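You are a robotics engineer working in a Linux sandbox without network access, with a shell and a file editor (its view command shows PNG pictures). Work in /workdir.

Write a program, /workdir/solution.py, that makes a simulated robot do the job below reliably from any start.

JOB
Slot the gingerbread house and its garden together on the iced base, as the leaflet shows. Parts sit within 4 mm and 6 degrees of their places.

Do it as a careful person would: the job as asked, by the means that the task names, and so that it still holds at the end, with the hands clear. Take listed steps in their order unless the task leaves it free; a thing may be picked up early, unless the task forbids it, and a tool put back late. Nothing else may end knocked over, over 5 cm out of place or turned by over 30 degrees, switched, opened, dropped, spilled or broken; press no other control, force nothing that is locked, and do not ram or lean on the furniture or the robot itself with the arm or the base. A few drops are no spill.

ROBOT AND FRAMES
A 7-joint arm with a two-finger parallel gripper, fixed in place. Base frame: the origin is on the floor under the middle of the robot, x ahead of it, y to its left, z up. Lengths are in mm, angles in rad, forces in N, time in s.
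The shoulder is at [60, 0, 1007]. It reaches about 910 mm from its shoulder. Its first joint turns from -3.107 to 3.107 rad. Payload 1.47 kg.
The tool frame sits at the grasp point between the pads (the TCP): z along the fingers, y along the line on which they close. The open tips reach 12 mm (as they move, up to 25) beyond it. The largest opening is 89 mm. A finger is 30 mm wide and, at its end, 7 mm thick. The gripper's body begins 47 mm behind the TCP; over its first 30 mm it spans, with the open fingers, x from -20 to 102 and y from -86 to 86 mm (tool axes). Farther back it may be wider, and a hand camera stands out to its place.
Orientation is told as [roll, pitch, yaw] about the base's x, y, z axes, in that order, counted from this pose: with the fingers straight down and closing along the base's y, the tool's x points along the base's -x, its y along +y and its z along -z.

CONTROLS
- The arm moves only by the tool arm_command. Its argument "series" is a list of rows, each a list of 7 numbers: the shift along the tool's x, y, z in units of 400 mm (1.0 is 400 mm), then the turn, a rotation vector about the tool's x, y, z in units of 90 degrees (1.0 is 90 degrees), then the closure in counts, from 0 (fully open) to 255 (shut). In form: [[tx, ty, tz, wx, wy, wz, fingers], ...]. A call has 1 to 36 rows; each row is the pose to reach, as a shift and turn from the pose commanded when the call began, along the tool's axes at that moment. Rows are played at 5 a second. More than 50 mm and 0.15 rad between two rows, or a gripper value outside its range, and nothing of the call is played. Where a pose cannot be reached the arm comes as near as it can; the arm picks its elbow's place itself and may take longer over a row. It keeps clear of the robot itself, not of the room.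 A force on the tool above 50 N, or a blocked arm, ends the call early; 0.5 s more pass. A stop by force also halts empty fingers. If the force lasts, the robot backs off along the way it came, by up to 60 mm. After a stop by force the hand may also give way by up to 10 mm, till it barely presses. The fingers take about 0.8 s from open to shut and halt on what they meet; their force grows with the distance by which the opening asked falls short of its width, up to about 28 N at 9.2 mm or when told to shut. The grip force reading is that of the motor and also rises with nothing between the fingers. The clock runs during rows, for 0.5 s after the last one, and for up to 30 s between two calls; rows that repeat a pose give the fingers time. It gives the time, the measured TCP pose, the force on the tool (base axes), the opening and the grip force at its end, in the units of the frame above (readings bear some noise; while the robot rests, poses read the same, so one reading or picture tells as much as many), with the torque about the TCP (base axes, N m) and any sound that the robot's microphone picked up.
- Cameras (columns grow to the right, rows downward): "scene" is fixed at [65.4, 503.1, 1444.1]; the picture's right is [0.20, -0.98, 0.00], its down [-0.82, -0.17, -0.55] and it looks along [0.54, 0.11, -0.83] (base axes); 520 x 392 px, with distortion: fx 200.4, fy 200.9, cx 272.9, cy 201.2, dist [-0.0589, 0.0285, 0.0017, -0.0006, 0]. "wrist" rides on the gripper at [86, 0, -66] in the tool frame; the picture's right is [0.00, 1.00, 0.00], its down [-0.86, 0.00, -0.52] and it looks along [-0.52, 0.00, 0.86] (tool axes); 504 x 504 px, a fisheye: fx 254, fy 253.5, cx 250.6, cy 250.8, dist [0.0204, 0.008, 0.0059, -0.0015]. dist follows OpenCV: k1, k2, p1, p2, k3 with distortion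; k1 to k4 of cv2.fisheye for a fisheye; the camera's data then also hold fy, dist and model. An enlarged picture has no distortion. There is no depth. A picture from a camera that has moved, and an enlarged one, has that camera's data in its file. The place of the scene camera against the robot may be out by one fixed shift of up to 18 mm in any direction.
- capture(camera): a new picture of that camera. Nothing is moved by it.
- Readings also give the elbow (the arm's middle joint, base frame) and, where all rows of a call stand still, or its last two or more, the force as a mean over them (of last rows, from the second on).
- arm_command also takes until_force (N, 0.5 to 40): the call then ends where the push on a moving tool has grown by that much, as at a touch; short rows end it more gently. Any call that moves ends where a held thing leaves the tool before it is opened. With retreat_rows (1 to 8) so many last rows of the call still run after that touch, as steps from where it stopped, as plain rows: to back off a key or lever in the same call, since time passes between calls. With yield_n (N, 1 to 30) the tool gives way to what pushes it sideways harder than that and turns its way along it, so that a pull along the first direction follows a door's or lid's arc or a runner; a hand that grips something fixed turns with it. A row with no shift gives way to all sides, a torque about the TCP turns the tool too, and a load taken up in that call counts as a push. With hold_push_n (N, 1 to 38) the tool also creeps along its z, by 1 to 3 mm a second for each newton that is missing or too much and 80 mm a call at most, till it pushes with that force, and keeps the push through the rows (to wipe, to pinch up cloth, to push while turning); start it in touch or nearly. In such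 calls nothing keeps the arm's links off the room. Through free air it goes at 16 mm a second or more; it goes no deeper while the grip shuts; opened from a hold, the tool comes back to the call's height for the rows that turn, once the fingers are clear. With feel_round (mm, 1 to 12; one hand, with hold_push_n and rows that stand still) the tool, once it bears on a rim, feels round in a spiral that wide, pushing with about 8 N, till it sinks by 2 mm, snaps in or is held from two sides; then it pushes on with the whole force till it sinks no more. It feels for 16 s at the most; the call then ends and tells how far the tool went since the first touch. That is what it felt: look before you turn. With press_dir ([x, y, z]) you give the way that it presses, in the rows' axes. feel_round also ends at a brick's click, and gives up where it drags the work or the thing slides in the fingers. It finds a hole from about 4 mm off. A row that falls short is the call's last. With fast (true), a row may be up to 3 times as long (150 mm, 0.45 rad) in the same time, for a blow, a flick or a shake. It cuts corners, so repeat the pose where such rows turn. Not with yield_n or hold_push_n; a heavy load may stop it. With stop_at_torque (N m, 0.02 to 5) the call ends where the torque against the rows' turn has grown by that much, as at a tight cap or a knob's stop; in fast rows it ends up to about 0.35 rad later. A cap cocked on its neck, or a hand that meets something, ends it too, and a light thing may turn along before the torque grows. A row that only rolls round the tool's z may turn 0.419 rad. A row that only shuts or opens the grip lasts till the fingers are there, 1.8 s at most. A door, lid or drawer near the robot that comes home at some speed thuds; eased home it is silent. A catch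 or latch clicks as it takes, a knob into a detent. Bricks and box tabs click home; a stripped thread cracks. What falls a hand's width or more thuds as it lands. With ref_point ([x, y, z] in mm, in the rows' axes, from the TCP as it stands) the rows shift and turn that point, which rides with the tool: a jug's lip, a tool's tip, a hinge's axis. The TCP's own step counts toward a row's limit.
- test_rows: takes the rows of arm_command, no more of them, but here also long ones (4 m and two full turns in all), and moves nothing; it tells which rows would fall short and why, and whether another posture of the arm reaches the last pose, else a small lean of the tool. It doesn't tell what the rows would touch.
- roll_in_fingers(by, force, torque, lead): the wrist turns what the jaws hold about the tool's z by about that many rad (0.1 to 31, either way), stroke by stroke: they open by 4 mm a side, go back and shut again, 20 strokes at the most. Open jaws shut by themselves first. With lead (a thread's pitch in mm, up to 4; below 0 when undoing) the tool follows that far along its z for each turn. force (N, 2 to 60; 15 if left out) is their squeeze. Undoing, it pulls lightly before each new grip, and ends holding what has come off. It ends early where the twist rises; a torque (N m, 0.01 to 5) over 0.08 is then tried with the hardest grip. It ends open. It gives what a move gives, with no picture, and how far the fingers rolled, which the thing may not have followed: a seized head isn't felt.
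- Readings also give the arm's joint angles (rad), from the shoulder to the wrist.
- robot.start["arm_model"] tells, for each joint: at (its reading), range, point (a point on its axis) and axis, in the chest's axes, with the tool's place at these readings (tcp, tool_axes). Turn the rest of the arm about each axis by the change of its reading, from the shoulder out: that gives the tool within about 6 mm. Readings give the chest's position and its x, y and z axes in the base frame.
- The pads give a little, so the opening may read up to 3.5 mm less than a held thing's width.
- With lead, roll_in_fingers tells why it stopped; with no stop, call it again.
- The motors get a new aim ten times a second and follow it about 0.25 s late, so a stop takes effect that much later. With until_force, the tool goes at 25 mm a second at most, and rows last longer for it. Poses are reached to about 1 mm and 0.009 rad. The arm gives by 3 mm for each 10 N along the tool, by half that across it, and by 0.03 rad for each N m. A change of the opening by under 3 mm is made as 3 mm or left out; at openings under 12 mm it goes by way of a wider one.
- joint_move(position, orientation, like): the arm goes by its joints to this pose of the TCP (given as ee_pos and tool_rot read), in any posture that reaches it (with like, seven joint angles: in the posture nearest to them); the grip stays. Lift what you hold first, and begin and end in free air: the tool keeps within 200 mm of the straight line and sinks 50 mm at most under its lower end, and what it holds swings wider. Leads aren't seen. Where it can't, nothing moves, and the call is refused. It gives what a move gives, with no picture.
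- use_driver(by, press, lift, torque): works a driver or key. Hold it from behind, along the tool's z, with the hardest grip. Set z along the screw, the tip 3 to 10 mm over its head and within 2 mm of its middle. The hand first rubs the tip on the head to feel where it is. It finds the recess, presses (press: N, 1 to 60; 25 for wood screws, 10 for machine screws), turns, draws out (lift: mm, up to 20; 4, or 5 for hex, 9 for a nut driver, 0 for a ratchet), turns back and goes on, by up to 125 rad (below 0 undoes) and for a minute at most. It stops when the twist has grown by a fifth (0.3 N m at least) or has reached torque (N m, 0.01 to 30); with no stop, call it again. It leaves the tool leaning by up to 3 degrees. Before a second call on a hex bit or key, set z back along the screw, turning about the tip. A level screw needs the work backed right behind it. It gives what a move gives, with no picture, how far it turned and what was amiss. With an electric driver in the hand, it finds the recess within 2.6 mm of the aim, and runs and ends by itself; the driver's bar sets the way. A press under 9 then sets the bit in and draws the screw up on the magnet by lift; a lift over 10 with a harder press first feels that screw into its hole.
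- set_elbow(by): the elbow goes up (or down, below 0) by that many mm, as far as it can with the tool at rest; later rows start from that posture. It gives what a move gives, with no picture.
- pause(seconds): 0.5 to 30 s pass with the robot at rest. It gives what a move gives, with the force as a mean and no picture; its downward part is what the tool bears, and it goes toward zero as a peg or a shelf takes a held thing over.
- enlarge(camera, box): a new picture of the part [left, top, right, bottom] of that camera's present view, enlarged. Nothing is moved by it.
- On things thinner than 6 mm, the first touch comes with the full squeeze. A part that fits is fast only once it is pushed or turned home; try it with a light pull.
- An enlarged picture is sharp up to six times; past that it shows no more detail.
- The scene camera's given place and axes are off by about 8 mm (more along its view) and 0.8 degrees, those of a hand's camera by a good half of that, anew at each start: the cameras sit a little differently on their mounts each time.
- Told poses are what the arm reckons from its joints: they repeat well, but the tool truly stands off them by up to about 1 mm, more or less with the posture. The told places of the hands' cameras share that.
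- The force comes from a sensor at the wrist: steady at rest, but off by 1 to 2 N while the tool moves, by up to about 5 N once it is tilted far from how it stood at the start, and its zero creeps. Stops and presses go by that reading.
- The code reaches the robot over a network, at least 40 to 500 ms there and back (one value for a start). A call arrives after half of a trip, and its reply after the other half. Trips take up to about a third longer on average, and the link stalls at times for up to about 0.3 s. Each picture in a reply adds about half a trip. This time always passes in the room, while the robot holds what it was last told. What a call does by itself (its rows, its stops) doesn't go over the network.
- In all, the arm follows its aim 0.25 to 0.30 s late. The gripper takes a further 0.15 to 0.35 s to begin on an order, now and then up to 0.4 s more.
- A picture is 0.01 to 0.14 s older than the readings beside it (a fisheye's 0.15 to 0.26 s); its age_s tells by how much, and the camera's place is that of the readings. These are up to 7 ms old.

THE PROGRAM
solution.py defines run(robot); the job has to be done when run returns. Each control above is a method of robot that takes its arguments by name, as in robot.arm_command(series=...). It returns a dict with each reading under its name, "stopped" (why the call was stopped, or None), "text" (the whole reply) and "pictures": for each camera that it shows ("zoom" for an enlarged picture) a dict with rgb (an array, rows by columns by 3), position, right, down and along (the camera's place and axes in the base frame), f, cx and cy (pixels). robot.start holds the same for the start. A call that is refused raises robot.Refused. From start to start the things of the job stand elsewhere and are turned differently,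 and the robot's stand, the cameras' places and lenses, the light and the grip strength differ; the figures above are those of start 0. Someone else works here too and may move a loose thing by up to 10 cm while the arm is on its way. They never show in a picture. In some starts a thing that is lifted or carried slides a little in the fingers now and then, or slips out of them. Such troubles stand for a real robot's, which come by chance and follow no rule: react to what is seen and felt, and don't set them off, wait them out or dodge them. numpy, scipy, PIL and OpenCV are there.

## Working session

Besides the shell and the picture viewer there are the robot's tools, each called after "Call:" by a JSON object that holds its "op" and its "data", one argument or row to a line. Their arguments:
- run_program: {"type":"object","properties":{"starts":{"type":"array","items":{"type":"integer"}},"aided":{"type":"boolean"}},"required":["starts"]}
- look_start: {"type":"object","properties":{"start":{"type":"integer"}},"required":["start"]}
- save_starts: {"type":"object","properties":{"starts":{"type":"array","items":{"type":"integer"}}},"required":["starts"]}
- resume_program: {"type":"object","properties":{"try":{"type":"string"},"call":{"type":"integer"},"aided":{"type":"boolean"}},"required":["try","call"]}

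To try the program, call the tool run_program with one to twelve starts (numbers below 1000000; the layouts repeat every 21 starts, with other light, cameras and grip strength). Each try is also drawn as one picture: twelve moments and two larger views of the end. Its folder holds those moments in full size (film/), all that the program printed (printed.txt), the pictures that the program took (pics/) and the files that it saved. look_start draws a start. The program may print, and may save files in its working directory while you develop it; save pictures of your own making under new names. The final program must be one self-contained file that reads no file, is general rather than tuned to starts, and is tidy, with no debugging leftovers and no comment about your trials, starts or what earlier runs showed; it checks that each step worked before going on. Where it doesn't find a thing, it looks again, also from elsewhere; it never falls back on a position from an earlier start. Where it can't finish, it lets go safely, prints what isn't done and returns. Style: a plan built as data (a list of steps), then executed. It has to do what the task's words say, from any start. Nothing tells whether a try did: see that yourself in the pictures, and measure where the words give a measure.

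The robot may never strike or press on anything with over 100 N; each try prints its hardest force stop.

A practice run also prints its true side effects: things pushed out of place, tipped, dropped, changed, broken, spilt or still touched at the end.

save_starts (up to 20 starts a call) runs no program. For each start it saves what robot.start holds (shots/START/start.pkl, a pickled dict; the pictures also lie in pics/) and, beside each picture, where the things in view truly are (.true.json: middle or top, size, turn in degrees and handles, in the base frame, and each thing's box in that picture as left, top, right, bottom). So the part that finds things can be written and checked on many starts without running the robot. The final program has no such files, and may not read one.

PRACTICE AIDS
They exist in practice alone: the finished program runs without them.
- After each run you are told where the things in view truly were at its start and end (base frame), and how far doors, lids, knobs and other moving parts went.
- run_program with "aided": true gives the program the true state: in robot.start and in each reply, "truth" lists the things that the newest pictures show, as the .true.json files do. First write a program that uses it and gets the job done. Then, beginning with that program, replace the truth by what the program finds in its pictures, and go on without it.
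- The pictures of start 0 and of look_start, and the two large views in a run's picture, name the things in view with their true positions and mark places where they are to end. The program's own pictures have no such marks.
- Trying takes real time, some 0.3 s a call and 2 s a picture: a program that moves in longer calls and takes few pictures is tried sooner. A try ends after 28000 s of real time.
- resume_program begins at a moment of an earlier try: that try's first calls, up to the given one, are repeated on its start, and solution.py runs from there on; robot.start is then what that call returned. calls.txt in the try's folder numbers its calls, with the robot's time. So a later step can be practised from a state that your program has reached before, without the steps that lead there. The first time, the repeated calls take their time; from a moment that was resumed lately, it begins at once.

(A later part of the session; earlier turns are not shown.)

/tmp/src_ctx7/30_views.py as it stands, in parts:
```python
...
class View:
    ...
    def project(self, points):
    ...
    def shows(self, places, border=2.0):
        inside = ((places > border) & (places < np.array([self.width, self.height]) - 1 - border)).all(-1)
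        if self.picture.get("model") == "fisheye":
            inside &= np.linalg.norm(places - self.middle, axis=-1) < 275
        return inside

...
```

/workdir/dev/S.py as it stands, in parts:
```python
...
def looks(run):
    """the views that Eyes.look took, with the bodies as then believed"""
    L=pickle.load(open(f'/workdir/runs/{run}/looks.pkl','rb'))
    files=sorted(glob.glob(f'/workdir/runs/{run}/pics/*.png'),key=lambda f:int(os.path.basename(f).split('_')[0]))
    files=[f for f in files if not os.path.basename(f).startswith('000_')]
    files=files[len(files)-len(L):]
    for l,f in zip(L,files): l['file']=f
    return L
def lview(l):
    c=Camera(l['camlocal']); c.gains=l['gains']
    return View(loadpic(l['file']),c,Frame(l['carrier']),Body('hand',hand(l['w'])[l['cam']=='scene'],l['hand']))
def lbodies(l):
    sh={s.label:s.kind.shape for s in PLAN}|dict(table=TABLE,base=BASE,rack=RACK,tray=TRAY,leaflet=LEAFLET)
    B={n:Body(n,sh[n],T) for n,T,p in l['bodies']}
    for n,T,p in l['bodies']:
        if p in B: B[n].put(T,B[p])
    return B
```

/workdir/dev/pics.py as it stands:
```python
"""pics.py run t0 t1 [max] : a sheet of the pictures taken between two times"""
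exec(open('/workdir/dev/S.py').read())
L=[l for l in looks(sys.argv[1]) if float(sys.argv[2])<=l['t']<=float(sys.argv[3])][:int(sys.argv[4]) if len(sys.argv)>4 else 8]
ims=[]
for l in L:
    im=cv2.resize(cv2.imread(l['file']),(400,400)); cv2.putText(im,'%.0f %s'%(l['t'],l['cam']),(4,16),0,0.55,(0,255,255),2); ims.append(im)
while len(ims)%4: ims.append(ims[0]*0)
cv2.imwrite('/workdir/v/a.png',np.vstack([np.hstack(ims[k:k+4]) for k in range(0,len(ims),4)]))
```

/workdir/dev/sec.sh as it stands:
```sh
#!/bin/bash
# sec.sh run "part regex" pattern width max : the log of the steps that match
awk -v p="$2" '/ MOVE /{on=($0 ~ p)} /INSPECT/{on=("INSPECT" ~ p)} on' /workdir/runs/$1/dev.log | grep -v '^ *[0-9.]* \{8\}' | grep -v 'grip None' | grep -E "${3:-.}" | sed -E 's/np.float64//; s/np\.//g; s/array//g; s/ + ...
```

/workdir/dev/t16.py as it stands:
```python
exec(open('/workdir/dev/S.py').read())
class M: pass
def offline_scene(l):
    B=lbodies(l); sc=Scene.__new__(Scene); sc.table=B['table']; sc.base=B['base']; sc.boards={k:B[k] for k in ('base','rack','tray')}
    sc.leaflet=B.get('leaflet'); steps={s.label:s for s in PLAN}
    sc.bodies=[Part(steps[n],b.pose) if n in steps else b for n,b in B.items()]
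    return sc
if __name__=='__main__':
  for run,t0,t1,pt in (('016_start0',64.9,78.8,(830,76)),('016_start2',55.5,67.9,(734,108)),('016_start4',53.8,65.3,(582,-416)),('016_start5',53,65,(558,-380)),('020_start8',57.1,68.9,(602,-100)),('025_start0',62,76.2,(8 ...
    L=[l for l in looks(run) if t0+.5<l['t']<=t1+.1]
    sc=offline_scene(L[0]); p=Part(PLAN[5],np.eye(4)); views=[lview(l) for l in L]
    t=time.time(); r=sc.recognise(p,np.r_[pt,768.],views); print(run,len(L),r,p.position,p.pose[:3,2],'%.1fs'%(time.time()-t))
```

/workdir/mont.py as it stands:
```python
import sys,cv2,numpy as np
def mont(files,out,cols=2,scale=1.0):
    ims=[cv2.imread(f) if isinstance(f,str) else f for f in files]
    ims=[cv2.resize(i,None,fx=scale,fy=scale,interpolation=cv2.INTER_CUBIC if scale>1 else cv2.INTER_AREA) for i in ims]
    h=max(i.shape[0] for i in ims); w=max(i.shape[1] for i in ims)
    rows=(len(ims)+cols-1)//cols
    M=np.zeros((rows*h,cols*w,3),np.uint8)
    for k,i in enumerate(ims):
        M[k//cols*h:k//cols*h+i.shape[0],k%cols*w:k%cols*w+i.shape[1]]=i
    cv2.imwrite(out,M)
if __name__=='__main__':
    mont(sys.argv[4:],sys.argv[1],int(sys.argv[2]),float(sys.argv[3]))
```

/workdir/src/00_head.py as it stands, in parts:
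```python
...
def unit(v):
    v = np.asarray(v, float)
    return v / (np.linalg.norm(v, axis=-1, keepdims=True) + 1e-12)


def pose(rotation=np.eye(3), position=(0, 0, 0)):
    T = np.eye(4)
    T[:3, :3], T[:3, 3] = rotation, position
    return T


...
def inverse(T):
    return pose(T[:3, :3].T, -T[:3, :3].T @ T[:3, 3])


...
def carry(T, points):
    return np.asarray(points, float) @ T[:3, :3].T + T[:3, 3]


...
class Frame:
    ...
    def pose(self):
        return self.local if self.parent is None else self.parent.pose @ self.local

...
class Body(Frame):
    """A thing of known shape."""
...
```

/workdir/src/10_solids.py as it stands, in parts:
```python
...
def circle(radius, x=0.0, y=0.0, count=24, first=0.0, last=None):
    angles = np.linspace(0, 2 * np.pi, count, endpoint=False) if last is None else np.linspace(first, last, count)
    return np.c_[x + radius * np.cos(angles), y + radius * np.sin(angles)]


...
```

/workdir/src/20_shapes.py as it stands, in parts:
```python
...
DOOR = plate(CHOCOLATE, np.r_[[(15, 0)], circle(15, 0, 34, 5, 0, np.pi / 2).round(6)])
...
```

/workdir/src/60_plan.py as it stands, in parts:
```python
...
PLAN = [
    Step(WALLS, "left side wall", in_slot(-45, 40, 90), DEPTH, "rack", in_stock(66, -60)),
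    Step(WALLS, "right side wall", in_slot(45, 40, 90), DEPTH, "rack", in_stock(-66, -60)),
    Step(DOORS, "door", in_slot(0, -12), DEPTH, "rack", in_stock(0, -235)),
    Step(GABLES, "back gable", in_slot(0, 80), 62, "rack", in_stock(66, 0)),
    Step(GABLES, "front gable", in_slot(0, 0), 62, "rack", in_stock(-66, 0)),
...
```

View /workdir/v/a.png

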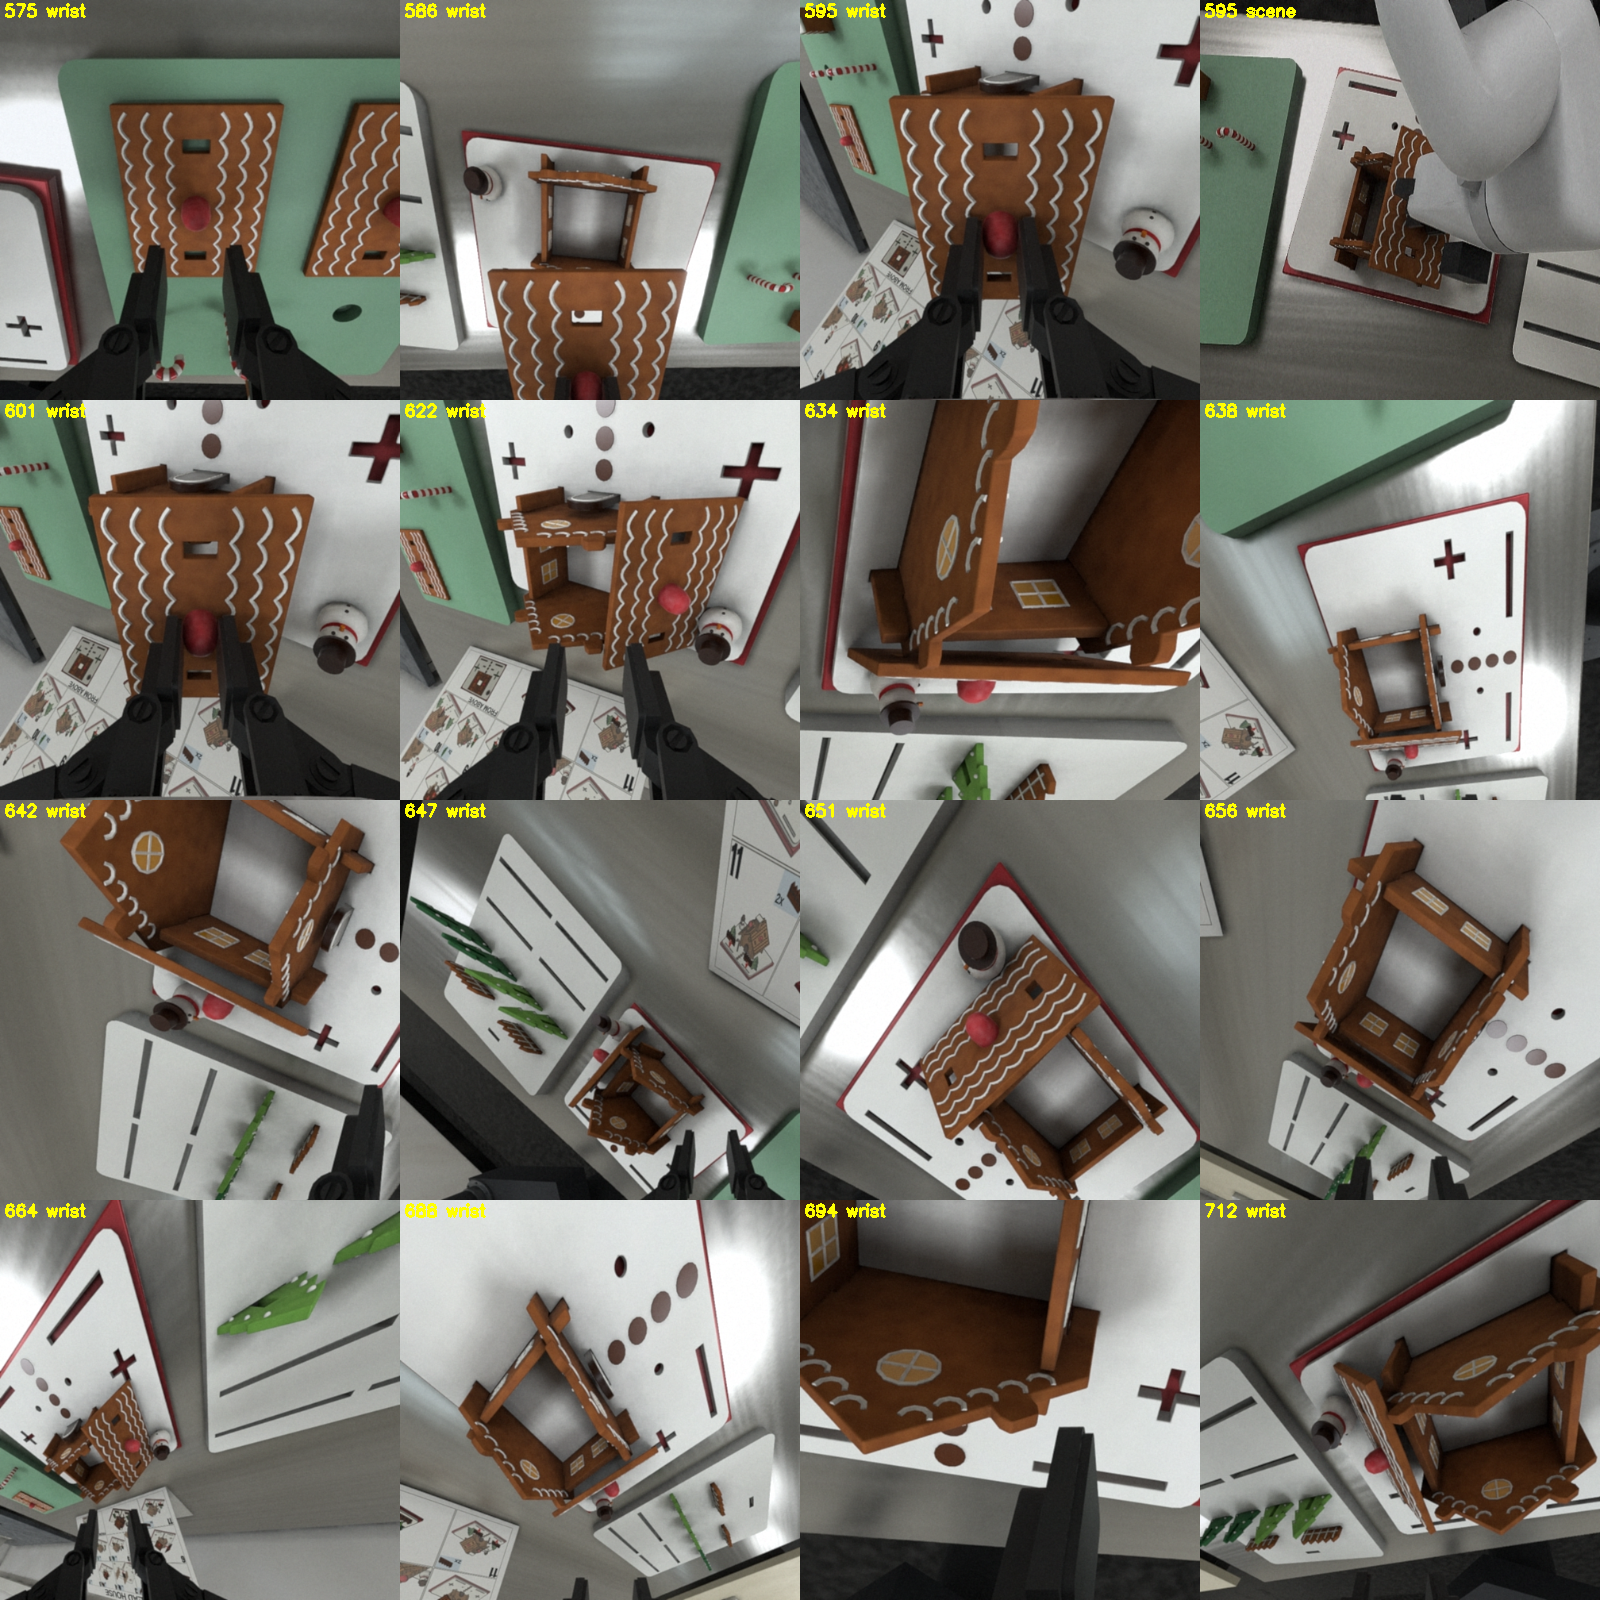

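```bash
cd /workdir && cat dev/t22.py | head -40; grep -n "def offline_scene" -A22 dev/t16.py; cat dev/lay.py | head -60; python3 dev/pics.py 032_start2 276 310 4
```

```text
__name__='x'; exec(open('/workdir/dev/lay.py').read())
sc=fake_scene(8); pl=Planner(sc); p=sc.parts[14]; sc.parts[13].put(sc.base.pose@PLAN[13].place,sc.base)
for k in range(13): sc.parts[k].put(sc.base.pose@PLAN[k].place,sc.base)
g,w,c=grips_of(CANES); print(len(g))
edge=(np.abs(g[:,0,1])>0.9)&(g[:,2,2]<-0.45)&(g[:,1,2]<-.45)&(g[:,0,1]>0)
for k in np.flatnonzero(edge)[::6]: 
    T=p.step.place@g[k]; print(g[k][:3,3].round(),g[k][:3,2].round(2),c[k].round(1), stubbing((sc.base.pose@T)[None],8,[sc.base],1.5), clearance(hand(18)[1],sc.base.pose@T,[sc.base],6),clearance(hand(18)[1],g[k],[Body('',CANE,np.eye(4))],2))
for yaw in range(0,360,30):
  for r in ON_A_FACE:
    p.put(spot(700,0,760,yaw*DEG)@stood(CANE,r)); t=time.time()
    tr=pl.onward(p); print(yaw,show(sc,p,tr), '' if tr else 'ASIDE '+show(sc,p,pl.aside(p)))
3:def offline_scene(l):
4-    B=lbodies(l); sc=Scene.__new__(Scene); sc.table=B['table']; sc.base=B['base']; sc.boards={k:B[k] for k in ('base','rack','tray')}
5-    sc.leaflet=B.get('leaflet'); steps={s.label:s for s in PLAN}
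6-    sc.bodies=[Part(steps[n],b.pose) if n in steps else b for n,b in B.items()]
7-    return sc
8-if __name__=='__main__':
9-  for run,t0,t1,pt in (('016_start0',64.9,78.8,(830,76)),('016_start2',55.5,67.9,(734,108)),('016_start4',53.8,65.3,(582,-416)),('016_start5',53,65,(558,-380)),('020_start8',57.1,68.9,(602,-100)),('025_start0',62,76.2,(830,76))):
10-    L=[l for l in looks(run) if t0+.5<l['t']<=t1+.1]
11-    sc=offline_scene(L[0]); p=Part(PLAN[5],np.eye(4)); views=[lview(l) for l in L]
12-    t=time.time(); r=sc.recognise(p,np.r_[pt,768.],views); print(run,len(L),r,p.position,p.pose[:3,2],'%.1fs'%(time.time()-t))
exec(open('/workdir/dev/S.py').read())
def layout(i):
    st=pickle.load(open(f'/workdir/shots/{i}/start.pkl','rb'))
    t=json.load(open(f'/workdir/shots/{i}/pics/000_scene.true.json'))['things']
    g=lambda n:[x for x in t if x['name']==n]
    b=g('iced house base')[0]; base=Body('base',BASE,spot(*b['centre'][:2],761,b['yaw']*DEG))
    G=g('gingerbread gable'); rack=Body('rack',RACK,spot(*np.mean([x['centre'][:2] for x in G],0),760,G[0]['yaw']*DEG))
    G=g('gingerbread roof panel'); tray=Body('tray',TRAY,spot(*np.mean([x['centre'][:2] for x in G],0),760,G[0]['yaw']*DEG))
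    return st,dict(base=base,rack=rack,tray=tray,table=Body('table',TABLE,shift(z=740)))

class FakeMover: pass
def fake_scene(i):
    st,B=layout(i); sc=Scene.__new__(Scene); sc.mover=FakeMover(); sc.mover.kinematics=Kinematics(st)
    sc.table=B['table']; sc.base=B['base']; sc.boards={k:B[k] for k in ('base','rack','tray')}
    sc.parts=[Part(s,s.stock,B[s.board]) if s.board else Part(s,B['tray'].pose@spot(170,-100,-20,1)) for s in PLAN]
    sc.bodies=list(B.values())+sc.parts
    return sc
def show(sc,p,tr):
    if tr is None: return 'NONE r=%.0f'%np.hypot(*(p.middle[:2]-[60,0]))
    to=carry(inverse(sc.base.pose),tr.place.position).round()
    return '%s w%.0f x%s lean %.0f %.0f cost %.1f r=%.0f to %s %s'%(tr.grip[:3,3].round(),tr.width,tr.grip[:3,0].round(1),lean_of(p.pose@tr.grip)/DEG,lean_of(tr.place.goal()@tr.grip)/DEG,tr.cost,np.hypot(*(p.middle[:2]-[60,0])),to,'' if tr.place.parent else 'LAY')
```

View /workdir/v/a.png

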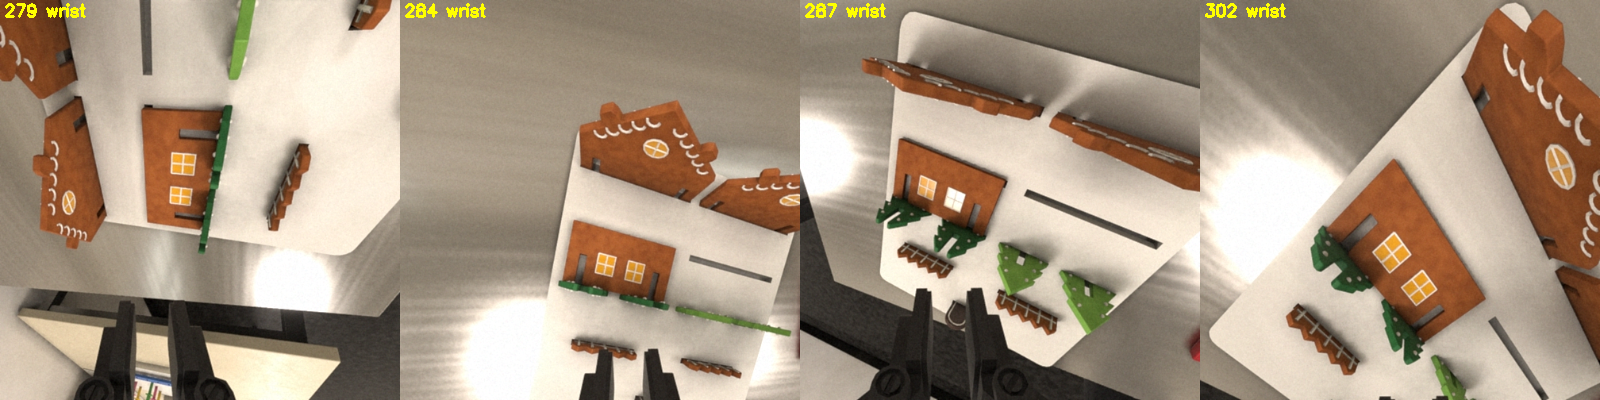

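```bash
cd /workdir && dev/sec.sh 032_start2 "snowman" "MOVE|TROUBLE|STOP|grip|closed|examined|RECOG|DONE|SOUND|held|measured|PROBE" 170 22; echo; dev/sec.sh 032_start4 "right candy" "MOVE|TROUBLE|STOP|grip|closed|examined|RECOG|DONE|SOUND|held" 150 44
```

```text
 542.4 MOVE snowman
 542.4 TROUBLE no grip suits the snowman
 569.1 RECOGNISE (True_, True_) [773. 76. 768.] [773. 75.1 753.5] [ 0.94 -0.29 -0.15] 
 588.3 examined True [-367.5 -50.3 6.7 -13.1 -98.3 17.7] 
 588.3 TROUBLE no grip suits the snowman
 605.7 RECOGNISE (True_, True_) [773. 75. 768.] [773.1 75. 753.4] [ 0.95 -0.27 -0.15] 
 624.0 examined True [-367.4 -50.3 7.3 -13.5 -98.5 17.9] 
 624.0 TROUBLE no grip suits the snowman
 637.0 RECOGNISE (True_, True_) [773. 75. 768.] [773.1 75.2 753. ] [ 0.96 -0.22 -0.15] 
 656.3 examined True [-367.2 -50.6 6.8 -12.5 -97.9 16.7] 
 656.3 TROUBLE no grip suits the snowman
 669.8 RECOGNISE (True_, True_) [773. 76. 768.] [773. 75. 753.1] [ 0.96 -0.25 -0.14] 
 690.9 examined True [-367.3 -50.5 6.9 -12.8 -98.3 17.2] 
 690.9 TROUBLE no grip suits the snowman
 708.4 RECOGNISE (True_, True_) [773. 76. 768.] [772.9 75.1 753.4] [ 0.95 -0.28 -0.15] 
 727.1 examined True [-367.4 -50.4 6.7 -11.7 -98.1 16.6] 
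 727.1 TROUBLE no grip suits the snowman
 740.5 RECOGNISE (True_, True_) [773. 75. 768.] [773. 75.1 753.3] [ 0.96 -0.24 -0.16] 
 759.9 examined True [-367.4 -50.4 7.1 -12.7 -98.3 17.1] 
 759.9 TROUBLE no grip suits the snowman
 759.9 TROUBLE the snowman can't be put in its place

 971.9 MOVE right candy cane
 971.9 grip (([12., 0., 72.]), ([-1. , 0. , 0.2]), 'lean 12 10 cost 3.8', 'w', (8.0), 'to', ([ 34., -58., -9.])) 0.4s
 988.3 closed 8.1 F 28.0 joints [ 0.18 0.4 -0.78 2.09 0.57 0.96 -2.53]
 994.0 held [ 0.14 -1.32 26.84 -0.05 -0.77 0.27] IH [-0.2 0.2 -0. -0. -0.7 -0. ] w 8.1 TRUE [-1.2 -0. 1.4] yaw 0.2 tilt 1
 999.0 held [-0.39 0.87 14. -0.08 -0.28 -0.24] IH [-0.2 0.2 -0. -0. -0.7 -0. ] w 8.1 TRUE [-1.1 0.1 1.5] yaw -0.3 tilt 1
1010.2 STOP  5: forcee [0.0, 0.1, 0.1] w 8.1
1012.2 held [ 0.33 -0.41 14.12 0.09 -0.03 -0.47] IH [-0.2 0.4 0. 0. -0.2 -0. ] w 8.1 TRUE [-0.8 -0.2 1.5] yaw -0.1 tilt 0
1023.7 STOP  6: forcee [-0.1, 0.4, -0.1] w 8.1
1029.8 examined False [-0. 0. 0. -0. -0. -0.] TRUE [ 1.5 0.3 -0.4] yaw 0.4 tilt 6
1029.8 TROUBLE the right candy cane isn't where it was put
1047.7 examined True [-0.3 0.9 -0.4 1.1 5.1 2.4] TRUE [-0.4 -0.3 0.8] yaw -1.9 tilt 6
1047.7 grip (([12., 0., 72.]), ([-1. , 0. , 0.2]), 'lean 15 10 cost 3.9', 'w', (8.0), 'to', ([ 34., -58., -9.])) 0.6s
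1068.6 closed 8.1 F 28.0 joints [ 0.84 0.11 -0.93 2.43 0.55 0.74 -2.07]
1071.9 held [-0.84 -0.09 29.02 -0.15 -0.55 -0.03] IH [-1.3 -0.2 1.7 0. -0.4 -0. ] w 8.1 TRUE [ 0.5 0. -0.5] yaw -0.5 tilt 1
1077.9 held [ 0.5 0.34 13.97 -0.21 -0.09 -0.05] IH [-1.3 0.1 1.7 0. -0.5 -0. ] w 8.1 TRUE [ 0. -0.7 -0.3] yaw -0.5 tilt 1
1087.3 STOP  4: forcee [0.2, 2.6, -0.3] w 8.1
1089.3 held [ 0.63 -0.33 13.62 -0.1 0.71 -0.26] IH [-1.2 0.5 1.7 0. 0.9 -0. ] w 8.1 TRUE [ 0.4 -0.6 -1.1] yaw -0.3 tilt 1
1103.5 STOP  4: forcee [0.2, 0.4, 0.3] w 8.1
1109.5 examined False [-0. 0. 0. 0. -0. -0.] TRUE [ 2.4 -0.9 -0.6] yaw 0.4 tilt 6
1109.5 TROUBLE the right candy cane isn't where it was put
1127.2 examined True [-0.3 0.8 -0.4 1.3 5.1 2.5] TRUE [ 0.6 -1.1 0.9] yaw -2.1 tilt 6
1127.2 grip (([12., 0., 72.]), ([-1. , 0. , 0.2]), 'lean 15 10 cost 3.9', 'w', (8.0), 'to', ([ 34., -58., -9.])) 0.6s
1149.4 closed 8.1 F 27.7 joints [ 0.3 0.08 -0.39 2.43 0.46 0.72 -2.01]
1152.6 held [-1.2 0.49 29.38 0.38 -0.46 -0.11] IH [-1.2 0.1 2.1 0.1 -0.4 -0. ] w 8.1 TRUE [ 0.1 -0.5 -0.8] yaw -0.4 tilt 0
1158.7 held [ 0.05 0.33 13.85 -0.17 0.06 -0.12] IH [-1.1 0.3 2.1 0.1 -0.4 -0. ] w 8.1 TRUE [ 0.2 -0.4 -1.2] yaw -0.4 tilt 1
1169.2 STOP  9: forcee [0.1, 1.7, 0.7] w 8.1
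1175.0 examined False [-0. 0. 0. -0. 0. 0.] TRUE [ 2.3 0. -0.4] yaw 0.4 tilt 6
1175.0 TROUBLE the right candy cane isn't where it was put
1192.8 examined True [-0.3 1. -0.5 1.3 5.1 2.5] TRUE [ 0.5 -0.3 1. ] yaw -2.1 tilt 6
1192.8 grip (([12., 0., 72.]), ([-1. , 0. , 0.2]), 'lean 15 10 cost 3.9', 'w', (8.0), 'to', ([ 34., -58., -9.])) 0.6s
1213.7 closed 8.1 F 27.8 joints [ 0.38 0.08 -0.47 2.43 0.48 0.72 -2.02]
1217.1 STOP  3: the held thing left the tool; the commanded pose is [0.4, 0.3, 0.3] w 0.0
1217.1 TROUBLE the arm didn't get through
1235.8 examined False [-0. 0. 0. -0. 0. 0.] 
1250.0 RECOGNISE (True_, True_) [466. 16. 768.] [463.1 -10.5 765.2] [ 0.03 1. -0.03] TRUE [-0.7 -0.1 1.7] yaw -0.1 tilt 90
1281.0 examined True [ 0.8 -3.7 13.2 75.1 59.2 58.8] TRUE [-0.6 1.2 1.9] yaw 1.2 tilt 90
1281.0 grip (([ 0., 25., 20.]), ([ 0. , 0.3, -1. ]), 'lean 15 15 cost 17.1', 'w', (8.0), 'to', ([251., -27., -0.])) 1.0s
1281.0 grip (([ 0., 25., 45.]), ([ 0. , 0.7, -0.7]), 'lean 45 45 cost 21.6', 'w', (8.0), 'to', ([ 34., -58., -9.])) 3.3s
1302.5 closed 8.1 F 27.8 joints [ 0.15 0.1 -0.21 2.52 0.57 0.53 -1.89]
1319.4 STOP  2: the force on the tool passed its limit at 50 N (the [-0.2, -0.1, 0.7] w 8.1
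1325.4 examined True [220.4 65.4 13.7 90.1 -20.8 -13.5] TRUE [-0.9 -0.1 0. ] yaw 0.3 tilt 90
1325.4 TROUBLE no grip suits the right candy cane
1341.1 RECOGNISE (True_, True_) [ 493. -193. 768.] [ 493.1 -192.5 763.9] [ 0.02 1. -0.02] TRUE [-0.5 0.1 0.2] yaw 0.1 tilt 90
1371.3 examined True [220.2 65.6 12.5 88.5 -17. -17.1] TRUE [-0.6 0.2 0.1] yaw 0.1 tilt 90
```

```bash
cd /workdir && awk '$1>=1302 && $1<=1326' runs/032_start4/dev.log | cut -c1-170; awk '$2>=1302 && $2<=1326' runs/032_start4/calls.txt | tr '\n' ';'; echo; dev/sec.sh 032_start4 "right candy" "TROUBLE|grip|closed|examined|DONE|SOUND|held|PROBE" 150 200 | awk '$1>1371' | head -40
```

```text
1302.5   closed 8.1 F 27.8 joints [ 0.15  0.1  -0.21  2.52  0.57  0.53 -1.89]
1302.5   way_up [ 0.   23.43 18.74]
1305.9   route [ 0. -0. 70.] [ 0.  0. 70.] 0.5s
1313.7   guarded True [221.    65.91  17.77  88.36 -17.77 -17.94] [-0.2, 0.0, 0.6]
1319.4   STOP stopped in row 2: the force on the tool passed its limit at 50 N (the  [-0.2, -0.1, 0.7] w 8.1
1319.4   PROBE [0. 0.] at [-0.58 -0.52 -1.06 -0.17  0.05 -0.17] F [0.09 0.04 0.1 ] end -0.0
1322.6   route [ 0.  0. 35.] [0. 0. 0.] 0.1s
1325.4   fit265 0.2s right_candy_cane 476/1.44
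1325.4         right candy cane [-0.11  2.47 -0.43  2.72  0.99  4.3 ] 
1325.4   examined True [220.4  65.4  13.7  90.1 -20.8 -13.5] TRUE [-0.9 -0.1  0. ] yaw 0.3 tilt 90
1325.4   grip None 0.0s
1325.4   grip None 0.1s
1325.4   grip None 0.0s
1325.4   grip None 0.0s
1325.4   grip None 0.0s
1325.4   grip None 0.0s
1325.4   grip None 0.0s
1325.4   grip None 0.0s
1325.4   grip None 0.0s
1325.4   grip None 0.0s
1325.4   grip None 0.0s
1325.4   grip None 0.0s
1325.4   grip None 0.0s
1325.4   grip None 0.0s
1325.4   grip None 0.0s
1325.4   grip None 0.0s
1325.4   grip None 0.0s
1325.4   grip None 0.0s
1325.4   grip None 0.0s
1325.4   grip None 0.0s
1325.4   grip None 0.0s
1325.4   grip None 0.0s
1325.4   grip None 0.0s
1325.4   grip None 0.0s
1325.4   grip None 0.0s
1325.4   grip None 0.0s
1325.4   grip None 0.0s
1325.4   grip None 0.0s
1325.4   grip None 0.0s
1325.4   grip None 0.0s
1325.4   grip None 0.0s
1325.4   grip None 0.0s
1325.4   grip None 0.0s
1325.4   grip None 0.0s
1325.4   grip None 0.0s
1325.4   grip None 0.0s
1325.4   grip None 0.0s
1325.4   grip None 0.0s
1325.4   grip None 0.0s
1325.4   grip None 0.0s
1325.4   grip None 0.0s
1325.4   grip None 0.0s
1325.4   grip None 0.0s
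1325.4   grip None 0.0s
1325.4   grip None 0.0s
1325.4   grip None 0.0s
1325.4   grip None 0.0s
1325.4   grip None 0.0s
1325.4   grip None 0.0s
1325.4   grip None 0.0s
1325.4   grip None 0.0s
1325.4   grip None 0.0s
1325.4   grip None 0.0s
1325.4   grip None 0.0s
1325.4   grip None 0.0s
1325.4   grip None 0.0s
1325.4   grip None 0.0s
1325.4   grip None 0.0s
1325.4   grip None 0.0s
1325.4   grip None 0.0s
1325.4   grip None 0.0s
1325.4   grip None 0.0s
1325.4   grip None 0.0s
1325.4   grip None 0.0s
1325.4   grip None 0.0s
1325.4   grip None 0.0s
1325.4   grip None 0.0s
1325.4   grip None 0.0s
1325.4   grip None 0.0s
1325.4   grip None 0.0s
1325.4   grip None 0.0s
1325.4   grip None 0.0s
1325.4   grip None 0.0s
1325.4   grip None 0.0s
1325.4   grip None 0.0s
1325.4   grip None 0.0s
1325.4   grip None 0.0s
1325.4   grip None 0.0s
1325.4   grip None 0.0s
1325.4   grip None 0.0s
1325.4   grip None 0.0s
1325.4   grip None 0.0s
1325.4   grip None 0.0s
1325.4   grip None 0.0s
1325.4   grip None 0.0s
1325.4   grip None 0.0s
1325.4   grip None 0.0s
1325.4   grip None 0.0s
1325.4   grip None 0.0s
1325.4   grip None 0.0s
1325.4   grip None 0.0s
1325.4   grip None 0.0s
1325.4   grip None 0.0s
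1325.4   grip None 0.0s
1325.4   grip None 0.0s
1325.4   grip None 0.0s
1325.4   grip None 0.0s
1325.4   grip None 0.0s
1325.4 TROUBLE no grip suits the right candy cane
692 1302.5 s arm_command;693 1305.9 s arm_command;694 1311.2 s arm_command;695 1313.7 s arm_command;696 1314.8 s arm_command;697 1316.0 s arm_command;698 1317.2 s arm_command;699 1318.4 s arm_command;700 1319.4 s arm_command;701 1320.6 s arm_command;702 1322.6 s arm_command;703 1322.6 s enlarge;704 1325.4 s arm_command;705 1325.5 s enlarge;
1371.3 examined True [220.2 65.6 12.5 88.5 -17. -17.1] TRUE [-0.6 0.2 0.1] yaw 0.1 tilt 90
1371.3 grip (([ 0., 25., 45.]), ([ 0. , 0.7, -0.7]), 'lean 45 45 cost 21.5', 'w', (8.0), 'to', ([ 34., -58., -9.])) 3.3s
1389.8 closed 8.1 F 28.2 joints [-0.97 0.52 0.65 2.74 0.29 -0.86 -0.4 ]
1401.9 held [ -0.01 1.34 25.36 0.02 -0.5 149.93] IH [ 1.8 0.2 0. 0. -0.2 0. ] w 8.1 TRUE [-1.4 2.9 1.1] yaw -0.4 tilt 0
1407.0 held [ 0.28 0.77 14.18 0.31 0.88 149.88] IH [2.7 0.3 0. 0. 0.9 0. ] w 8.1 TRUE [-1.3 3.6 1.1] yaw -0.4 tilt 0
1417.3 PROBE [0. 0.] at [ 0.47 -0.46 7.31 -0.23 -0.09 -0.37] F [-0.62 -0.14 4.2 ] end 0.0
1419.1 held [ 0.21 1.29 12.77 0.24 0.3 149.76] IH [3.8 0.3 0. 0. 1.1 0. ] w 8.1 TRUE [-1.3 5. 1.4] yaw -0.2 tilt 2
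1428.1 PROBE [-0.2 0.4] at [-0.31 -0.16 7.53 -0.26 0.09 -0.16] F [-0.03 -0.13 2.1 ] end -0.0
1429.8 held [ -2.6 -4.83 13.93 1.84 4.04 150.63] IH [ 1.2 -0. 1. 0.6 4.4 0.8] w 8.1 TRUE [-1.5 1.8 0.3] yaw -1.1 tilt 3
1439.3 PROBE [0. 0.8] at [ 0.04 0.43 8.25 0.01 0.19 -0.02] F [ 0.43 -0.32 1.5 ] end -0.2
1440.9 held [ -0.68 -1.63 13.36 0.01 1.49 149.81] IH [1.3 0.1 1. 0.6 5.2 0.8] w 8.1 TRUE [-1.3 1.3 1. ] yaw -0.4 tilt 2
1450.1 PROBE [-0.2 -1.2] at [ 0.31 -1.41 7.66 -0.03 -0.13 0.01] F [ 0.43 -0.32 1.7 ] end 0.3
1451.7 held [ 0.82 0.4 13.42 0.31 0.78 149.92] IH [1.5 0.1 1. 0.6 5.8 0.8] w 8.1 TRUE [-0.9 2. 0.9] yaw -0.5 tilt 1
1461.0 PROBE [0. 1.3] at [ 0.35 0.92 7.91 0.21 -0.07 -0.19] F [-0.87 2.18 7.1 ] end 0.0
1462.6 held [ -1.3 -3.03 12.54 0.97 3.13 149.91] IH [0.9 0.2 1.1 0.6 7.9 0.8] w 8.1 TRUE [-1.3 0.7 0.7] yaw -0.4 tilt 1
1471.3 PROBE [-0.4 1.6] at [-0.75 1.2 7.86 -0.33 0.23 -0.02] F [-0.1 0.54 3.8 ] end -0.0
1473.1 held [ -2.21 -3.95 13.09 0.78 3.31 149.84] IH [ 0.4 0.3 1.2 0.5 10. 0.8] w 8.1 TRUE [-1.1 0.3 1.4] yaw -0.6 tilt 1
1484.0 PROBE [0. 1.9] at [ 0.34 1.55 8.06 -0.19 0.02 -0.05] F [-0.17 0.84 4.1 ] end -0.0
1485.6 held [ -1.41 -2.38 12.34 0.71 2.86 149.77] IH [-0.3 0.3 1.3 0.5 12.2 0.8] w 8.1 TRUE [-1.3 -1. 0.8] yaw -1.6 tilt 2
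1496.0 PROBE [-0.3 2.3] at [-0.13 2.05 7.45 -0.23 0.02 -0.16] F [-0.15 0.62 3.4 ] end -0.0
1497.8 held [ 0.96 0.19 13.64 0.19 -2.18 150.2 ] IH [ 1.1 0.3 1.8 1. 10.7 1. ] w 8.1 TRUE [-1.9 1.2 0.6] yaw -1.0 tilt 4
1508.5 PROBE [-0.9 2.3] at [-0.98 2.32 8.54 -0.02 0.02 0.05] F [0.17 0.11 1.9 ] end -0.0
1510.1 held [ -1.77 -3.65 12.6 0.33 1.43 149.96] IH [ 1.3 0.4 1.8 1. 11.8 1. ] w 8.1 TRUE [-1.5 1.2 0.6] yaw -1.9 tilt 2
1518.8 PROBE [0.3 2.8] at [ 0.33 2.19 7.72 -0.29 -0.03 -0.05] F [-0.72 0.4 4.7 ] end 0.0
1520.6 held [ -1.56 -2.62 13.19 0.78 2.37 150.07] IH [ 1. 0.5 1.9 1. 13.6 1.1] w 8.1 TRUE [-1.7 1.2 0.8] yaw -1.9 tilt 2
1531.4 PROBE [-0.3 3.2] at [-0.18 2.95 7.94 -0.29 -0.02 0.11] F [-1. 0.47 6.3 ] end -0.0
1533.2 held [ -1.36 -4.94 13.37 0.35 2.76 150.48] IH [ 0.4 0.6 2. 1. 15.4 1.1] w 8.1 TRUE [-2.2 0.1 1.1] yaw -1.4 tilt 2
1543.6 PROBE [-1.7 1.7] at [-1.53 1.39 7.67 -0.26 -0.16 0.05] F [-1.16 0.7 4.5 ] end 0.0
1545.4 held [ -1.96 -4.2 13.2 -0.62 0.01 149.82] IH [ 1.2 0.4 2.2 0.4 15.4 1.3] w 8.1 TRUE [-1.5 0.5 0.4] yaw -2.1 tilt 3
1556.4 PROBE [-1.5 3.3] at [-1.54 3.56 8.42 -0.17 0.24 -0.24] F [-0.03 1.17 3.6 ] end -0.0
1558.0 held [ -0.99 -5.92 12.55 -0.04 1.6 150.78] IH [ 1. 0.6 2.3 0.3 16.6 1.3] w 8.1 TRUE [-1.5 0.7 1. ] yaw -2.2 tilt 2
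1565.5 PROBE [-0.9 4.3] at [-0.87 4.26 8.18 -0.07 -0.05 -0.29] F [-0.64 0.07 1.9 ] end 0.1
1567.1 held [ -1.87 -4.83 12.83 0.63 1.68 149.3 ] IH [ 0.5 0.6 2.4 0.3 18. 1.3] w 8.1 TRUE [-1.5 0.3 0.4] yaw -2.1 tilt 2
1575.0 PROBE [-2. 4.4] at [-3.6 3.86 9.25 0.35 0.08 -0.19] F [-8.93 5.64 32.15] end 0.1
1576.6 held [ -1.28 -6.59 13.63 0.03 0.59 150.54] IH [ 0.4 0.6 2.5 0.3 18.2 1.3] w 8.1 TRUE [-2.2 -0.3 0.6] yaw -1.8 tilt 3
1583.4 PROBE [-3.2 4.5] at [-5.72 4.33 9.85 0.6 0.78 0.07] F [-0.03 1.16 -1.1 ] end -0.1
1585.0 held [ 1.59 -1.88 15.25 -0.25 -3.3 149.98] IH [ 1.4 0.1 2.4 0.8 16.3 1.8] w 8.1 TRUE [-1.2 0.8 1. ] yaw -2.7 tilt 4
1597.0 PROBE [-3.3 4.6] at [-3.7 4.49 8.26 -0.33 0.04 -0.09] F [-0.42 0.1 3. ] end 0.1
1598.6 held [ 0.69 -6.48 12.81 0.43 1.11 150.6 ] IH [ 1.3 0.3 2.5 0.8 17.4 1.8] w 8.1 TRUE [-1. 1. 0.5] yaw -2.7 tilt 2
1606.0 PROBE [-2.8 4.6] at [-4.2 3.83 7.9 0.7 0.59 0.38] F [-0.36 -3.32 1.5 ] end 0.0
```

```bash
cd /workdir && dev/sec.sh 032_start5 "door" "MOVE|TROUBLE|grip|closed|examined|DONE|held|PROBE" 150 36; cat > dev/t32.py <<'E'
exec(open('/workdir/dev/S.py').read())
L=looks('032_start5'); ims=[]
for l in L:
    B=lbodies(l)
    if l['cam']!='wrist' or B['door'].parent is not B.get('base') if 'door' in B else True: continue
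    G=B['base'].pose@PLAN[2].place; v=lview(l); e=carry(inverse(G),v.pose[:3,3]); u=v.project(carry(G,[[0,0,9],[0,0,49]]))
    if v.shows(u,25).all() and abs(unit(e)[0])>0.3 and v.focus[0]/np.linalg.norm(e)>1.2 and e[1]<0:
        d=Body('d',DOOR,G); im=np.ascontiguousarray(v.picture['rgb'][...,::-1]).copy()
        for p in v.project(carry(G,DOOR.edges.points[DOOR.edges.points[:,1]<0][::3])): cv2.circle(im,tuple(np.round(p).astype(int).tolist()),1,(255,255,0),-1)
        c=u.mean(0); r=int(45*v.focus[0]/np.linalg.norm(e)); im=cv2.resize(cv2.getRectSubPix(im,(2*r,2*r),tuple(c)),(250,250)); cv2.putText(im,'%.0f'%l['t'],(4,16),0,0.55,(0,255,255),2); ims.append(im)
print(len(ims)); ims=ims[::max(1,len(ims)//11)][:12]
while len(ims)%6: ims.append(ims[0]*0)
cv2.imwrite('/workdir/v/a.png',np.vstack([np.hstack(ims[k:k+6]) for k in range(0,len(ims),6)]))
E
python3 dev/t32.py
```

```text
 214.0 MOVE door
 214.0 grip (([ 0., 0., 42.]), ([-1., 0., 0.]), 'lean 0 0 cost 0.4', 'w', (6.0), 'to', ([ 0., -12., -9.])) 1.1s
 229.6 closed 6.0 F 21.3 joints [ 0.57 0.62 0.41 1.77 -0.33 0.82 -0.27]
 239.6 held [-0.89 -0.61 26.32 -0.22 -0.09 0.15] IH [-0. -0.5 -0. -0. 0. 0. ] w 6.0 TRUE [-0.7 0.2 -7.7] yaw -0.2 tilt 1
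 243.9 held [ 0.64 0.1 14.25 -0.2 -0.07 0.16] IH [-0. -0.3 -0. -0. 0. 0. ] w 6.0 TRUE [-0.1 0.7 -7.5] yaw -0.1 tilt 1
 250.8 PROBE [0. 0.] at [ 0.25 -0.03 7.45 -0.08 0.04 -0.01] F [-0.1 -1.2 2.2] end 0.2
 252.6 held [-0.24 0.3 13.92 0.13 -0.05 -0.11] IH [-0. -0.1 -0. -0. 0. 0. ] w 6.0 TRUE [-0. 0.2 -7.1] yaw 0.1 tilt 1
 258.2 PROBE [-0.6 -0.4] at [-0.11 -0.05 7.72 0.08 -0.22 -0.11] F [2.2 0.6 2.2] end 0.1
 259.9 held [-0.26 -0.05 13.38 -0.21 0.13 -0.14] IH [-0. -0. -0. -0. 0. 0.] w 6.0 TRUE [-0. -0.2 -7.8] yaw 0.1 tilt 1
 264.0 PROBE [ 1.1 -0.6] at [ 0.52 0.07 10.48 -0.04 0.3 -0.14] F [-1.8 2.3 1.7] end 0.1
 265.7 held [ 0.88 -0.64 14.55 0.32 -0.26 0.26] IH [-0. -0.4 -0. -0. 0. 0. ] w 6.0 TRUE [-0.3 0.5 -7.7] yaw -0.3 tilt 1
 275.8 PROBE [0.1 0.8] at [ 0.17 0.21 7.75 -0.14 0.02 -0.03] F [0.1 0.5 2.2] end -0.7
 277.7 held [-0.2 1.11 12.94 -0.09 -0.04 -0.12] IH [-0. -0. -0. 0. 0. -0.] w 6.0 TRUE [-0.1 -0.1 -7.3] yaw 0.1 tilt 1
 285.4 PROBE [0.5 0.9] at [ 0.32 0.5 7.54 -0.09 0.08 -0.12] F [-0.4 0.8 2.3] end -0.3
 287.3 held [ 0.44 1.03 13.43 -0.09 -0.03 -0.11] IH [-0. -0. -0. -0. 0. 0.] w 6.0 TRUE [-0.7 -0.1 -7.7] yaw 0.1 tilt 1
 294.1 PROBE [0.3 1.1] at [ 0.16 0.72 7.23 -0.09 0.09 0.06] F [-0. -1.39 3.6 ] end -1.0
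 296.0 held [ 0.86 1.11 12.75 0.11 0.05 0.15] IH [-0. -0. -0. -0. 0. 0.] w 6.0 TRUE [-0.3 -0.6 -7. ] yaw -0.2 tilt 0
 302.6 PROBE [-0.4 -0.7] at [-0.31 -0.2 8.05 0.11 -0.12 -0.25] F [1.5 4.8 1.89] end -0.6
 304.3 held [-0.09 -0.27 12.8 0.21 -0.04 -0.33] IH [-0. -0. -0. -0. 0. 0.] w 6.0 TRUE [-0.3 0.1 -7. ] yaw 0.3 tilt 1
 307.7 PROBE [1.6 0.4] at [ 1.14 -0.16 14.7 -0.19 0.19 0.01] F [-2.4 2.61 8.3 ] end 0.4
 309.5 held [ 1.88 0.97 15.5 0.16 0.16 0.17] IH [-0. -0.6 -0. -0. 0. 0. ] w 6.0 TRUE [-0.2 0.8 -6.5] yaw -0.2 tilt 1
 312.4 PROBE [1.4 0.8] at [ 1.48 0.66 12.8 -0.12 0.16 -0.35] F [-0.6 1.11 3.7 ] end -0.0
 314.1 held [ 1.4 0.57 15.13 0.1 -0.3 0.18] IH [-0. -0.6 -0. -0. 0. 0. ] w 6.0 TRUE [-0.4 0.3 -4.4] yaw -0.2 tilt 3
 325.4 PROBE [-0.5 1. ] at [-0.1 0.84 4.44 0.22 0.1 0.24] F [-0.5 0.3 -0.6] end -0.2
 327.4 held [-0.6 1.83 13.71 -0.02 -0.35 -0.46] IH [-0. -0.1 -0. -0. 0. 0. ] w 6.0 TRUE [-0.2 -0.2 -3.9] yaw 0.4 tilt 3
 331.8 PROBE [-1.2 0.3] at [-0.99 0.43 13.11 -0.02 0.05 -0.17] F [0. 0.6 2. ] end -0.2
 333.4 held [-1.33 0.28 12.53 -0.03 0.08 -0.17] IH [-0. -0. -4.1 -0. 0. 0. ] w 6.0 TRUE [-0.9 0.5 0.2] yaw 0.1 tilt 2
 343.4 PROBE [0. 0.] at [ 0.06 0.07 2.13 -0.04 0.08 0.34] F [0.2 0.1 1.1] end -1.5
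 349.9 examined True [ 0.3 -0.5 -0.6 0.5 -0.9 1.2] TRUE [-0.4 0.5 0.7] yaw -1.3 tilt 0
 349.9 DONE door [ 0.3 -0.45 -0.63 0.5 -0.9 1.22]
1923.8 MOVE door
2087.9 examined False [-115.2 66.4 110.4 53.7 -22.3 74. ] 
2197.6 examined False [ 193.6 -128.3 17.4 -6.7 83. -21.9] 
2224.5 examined False [ 243.8 -136.6 22.9 -23. -87.1 5.4] 
2739.2 examined False [680.3 83.6 68.8 95.6 61.4 0.6] 
3250.0 TROUBLE the door isn't to be seen
33
```

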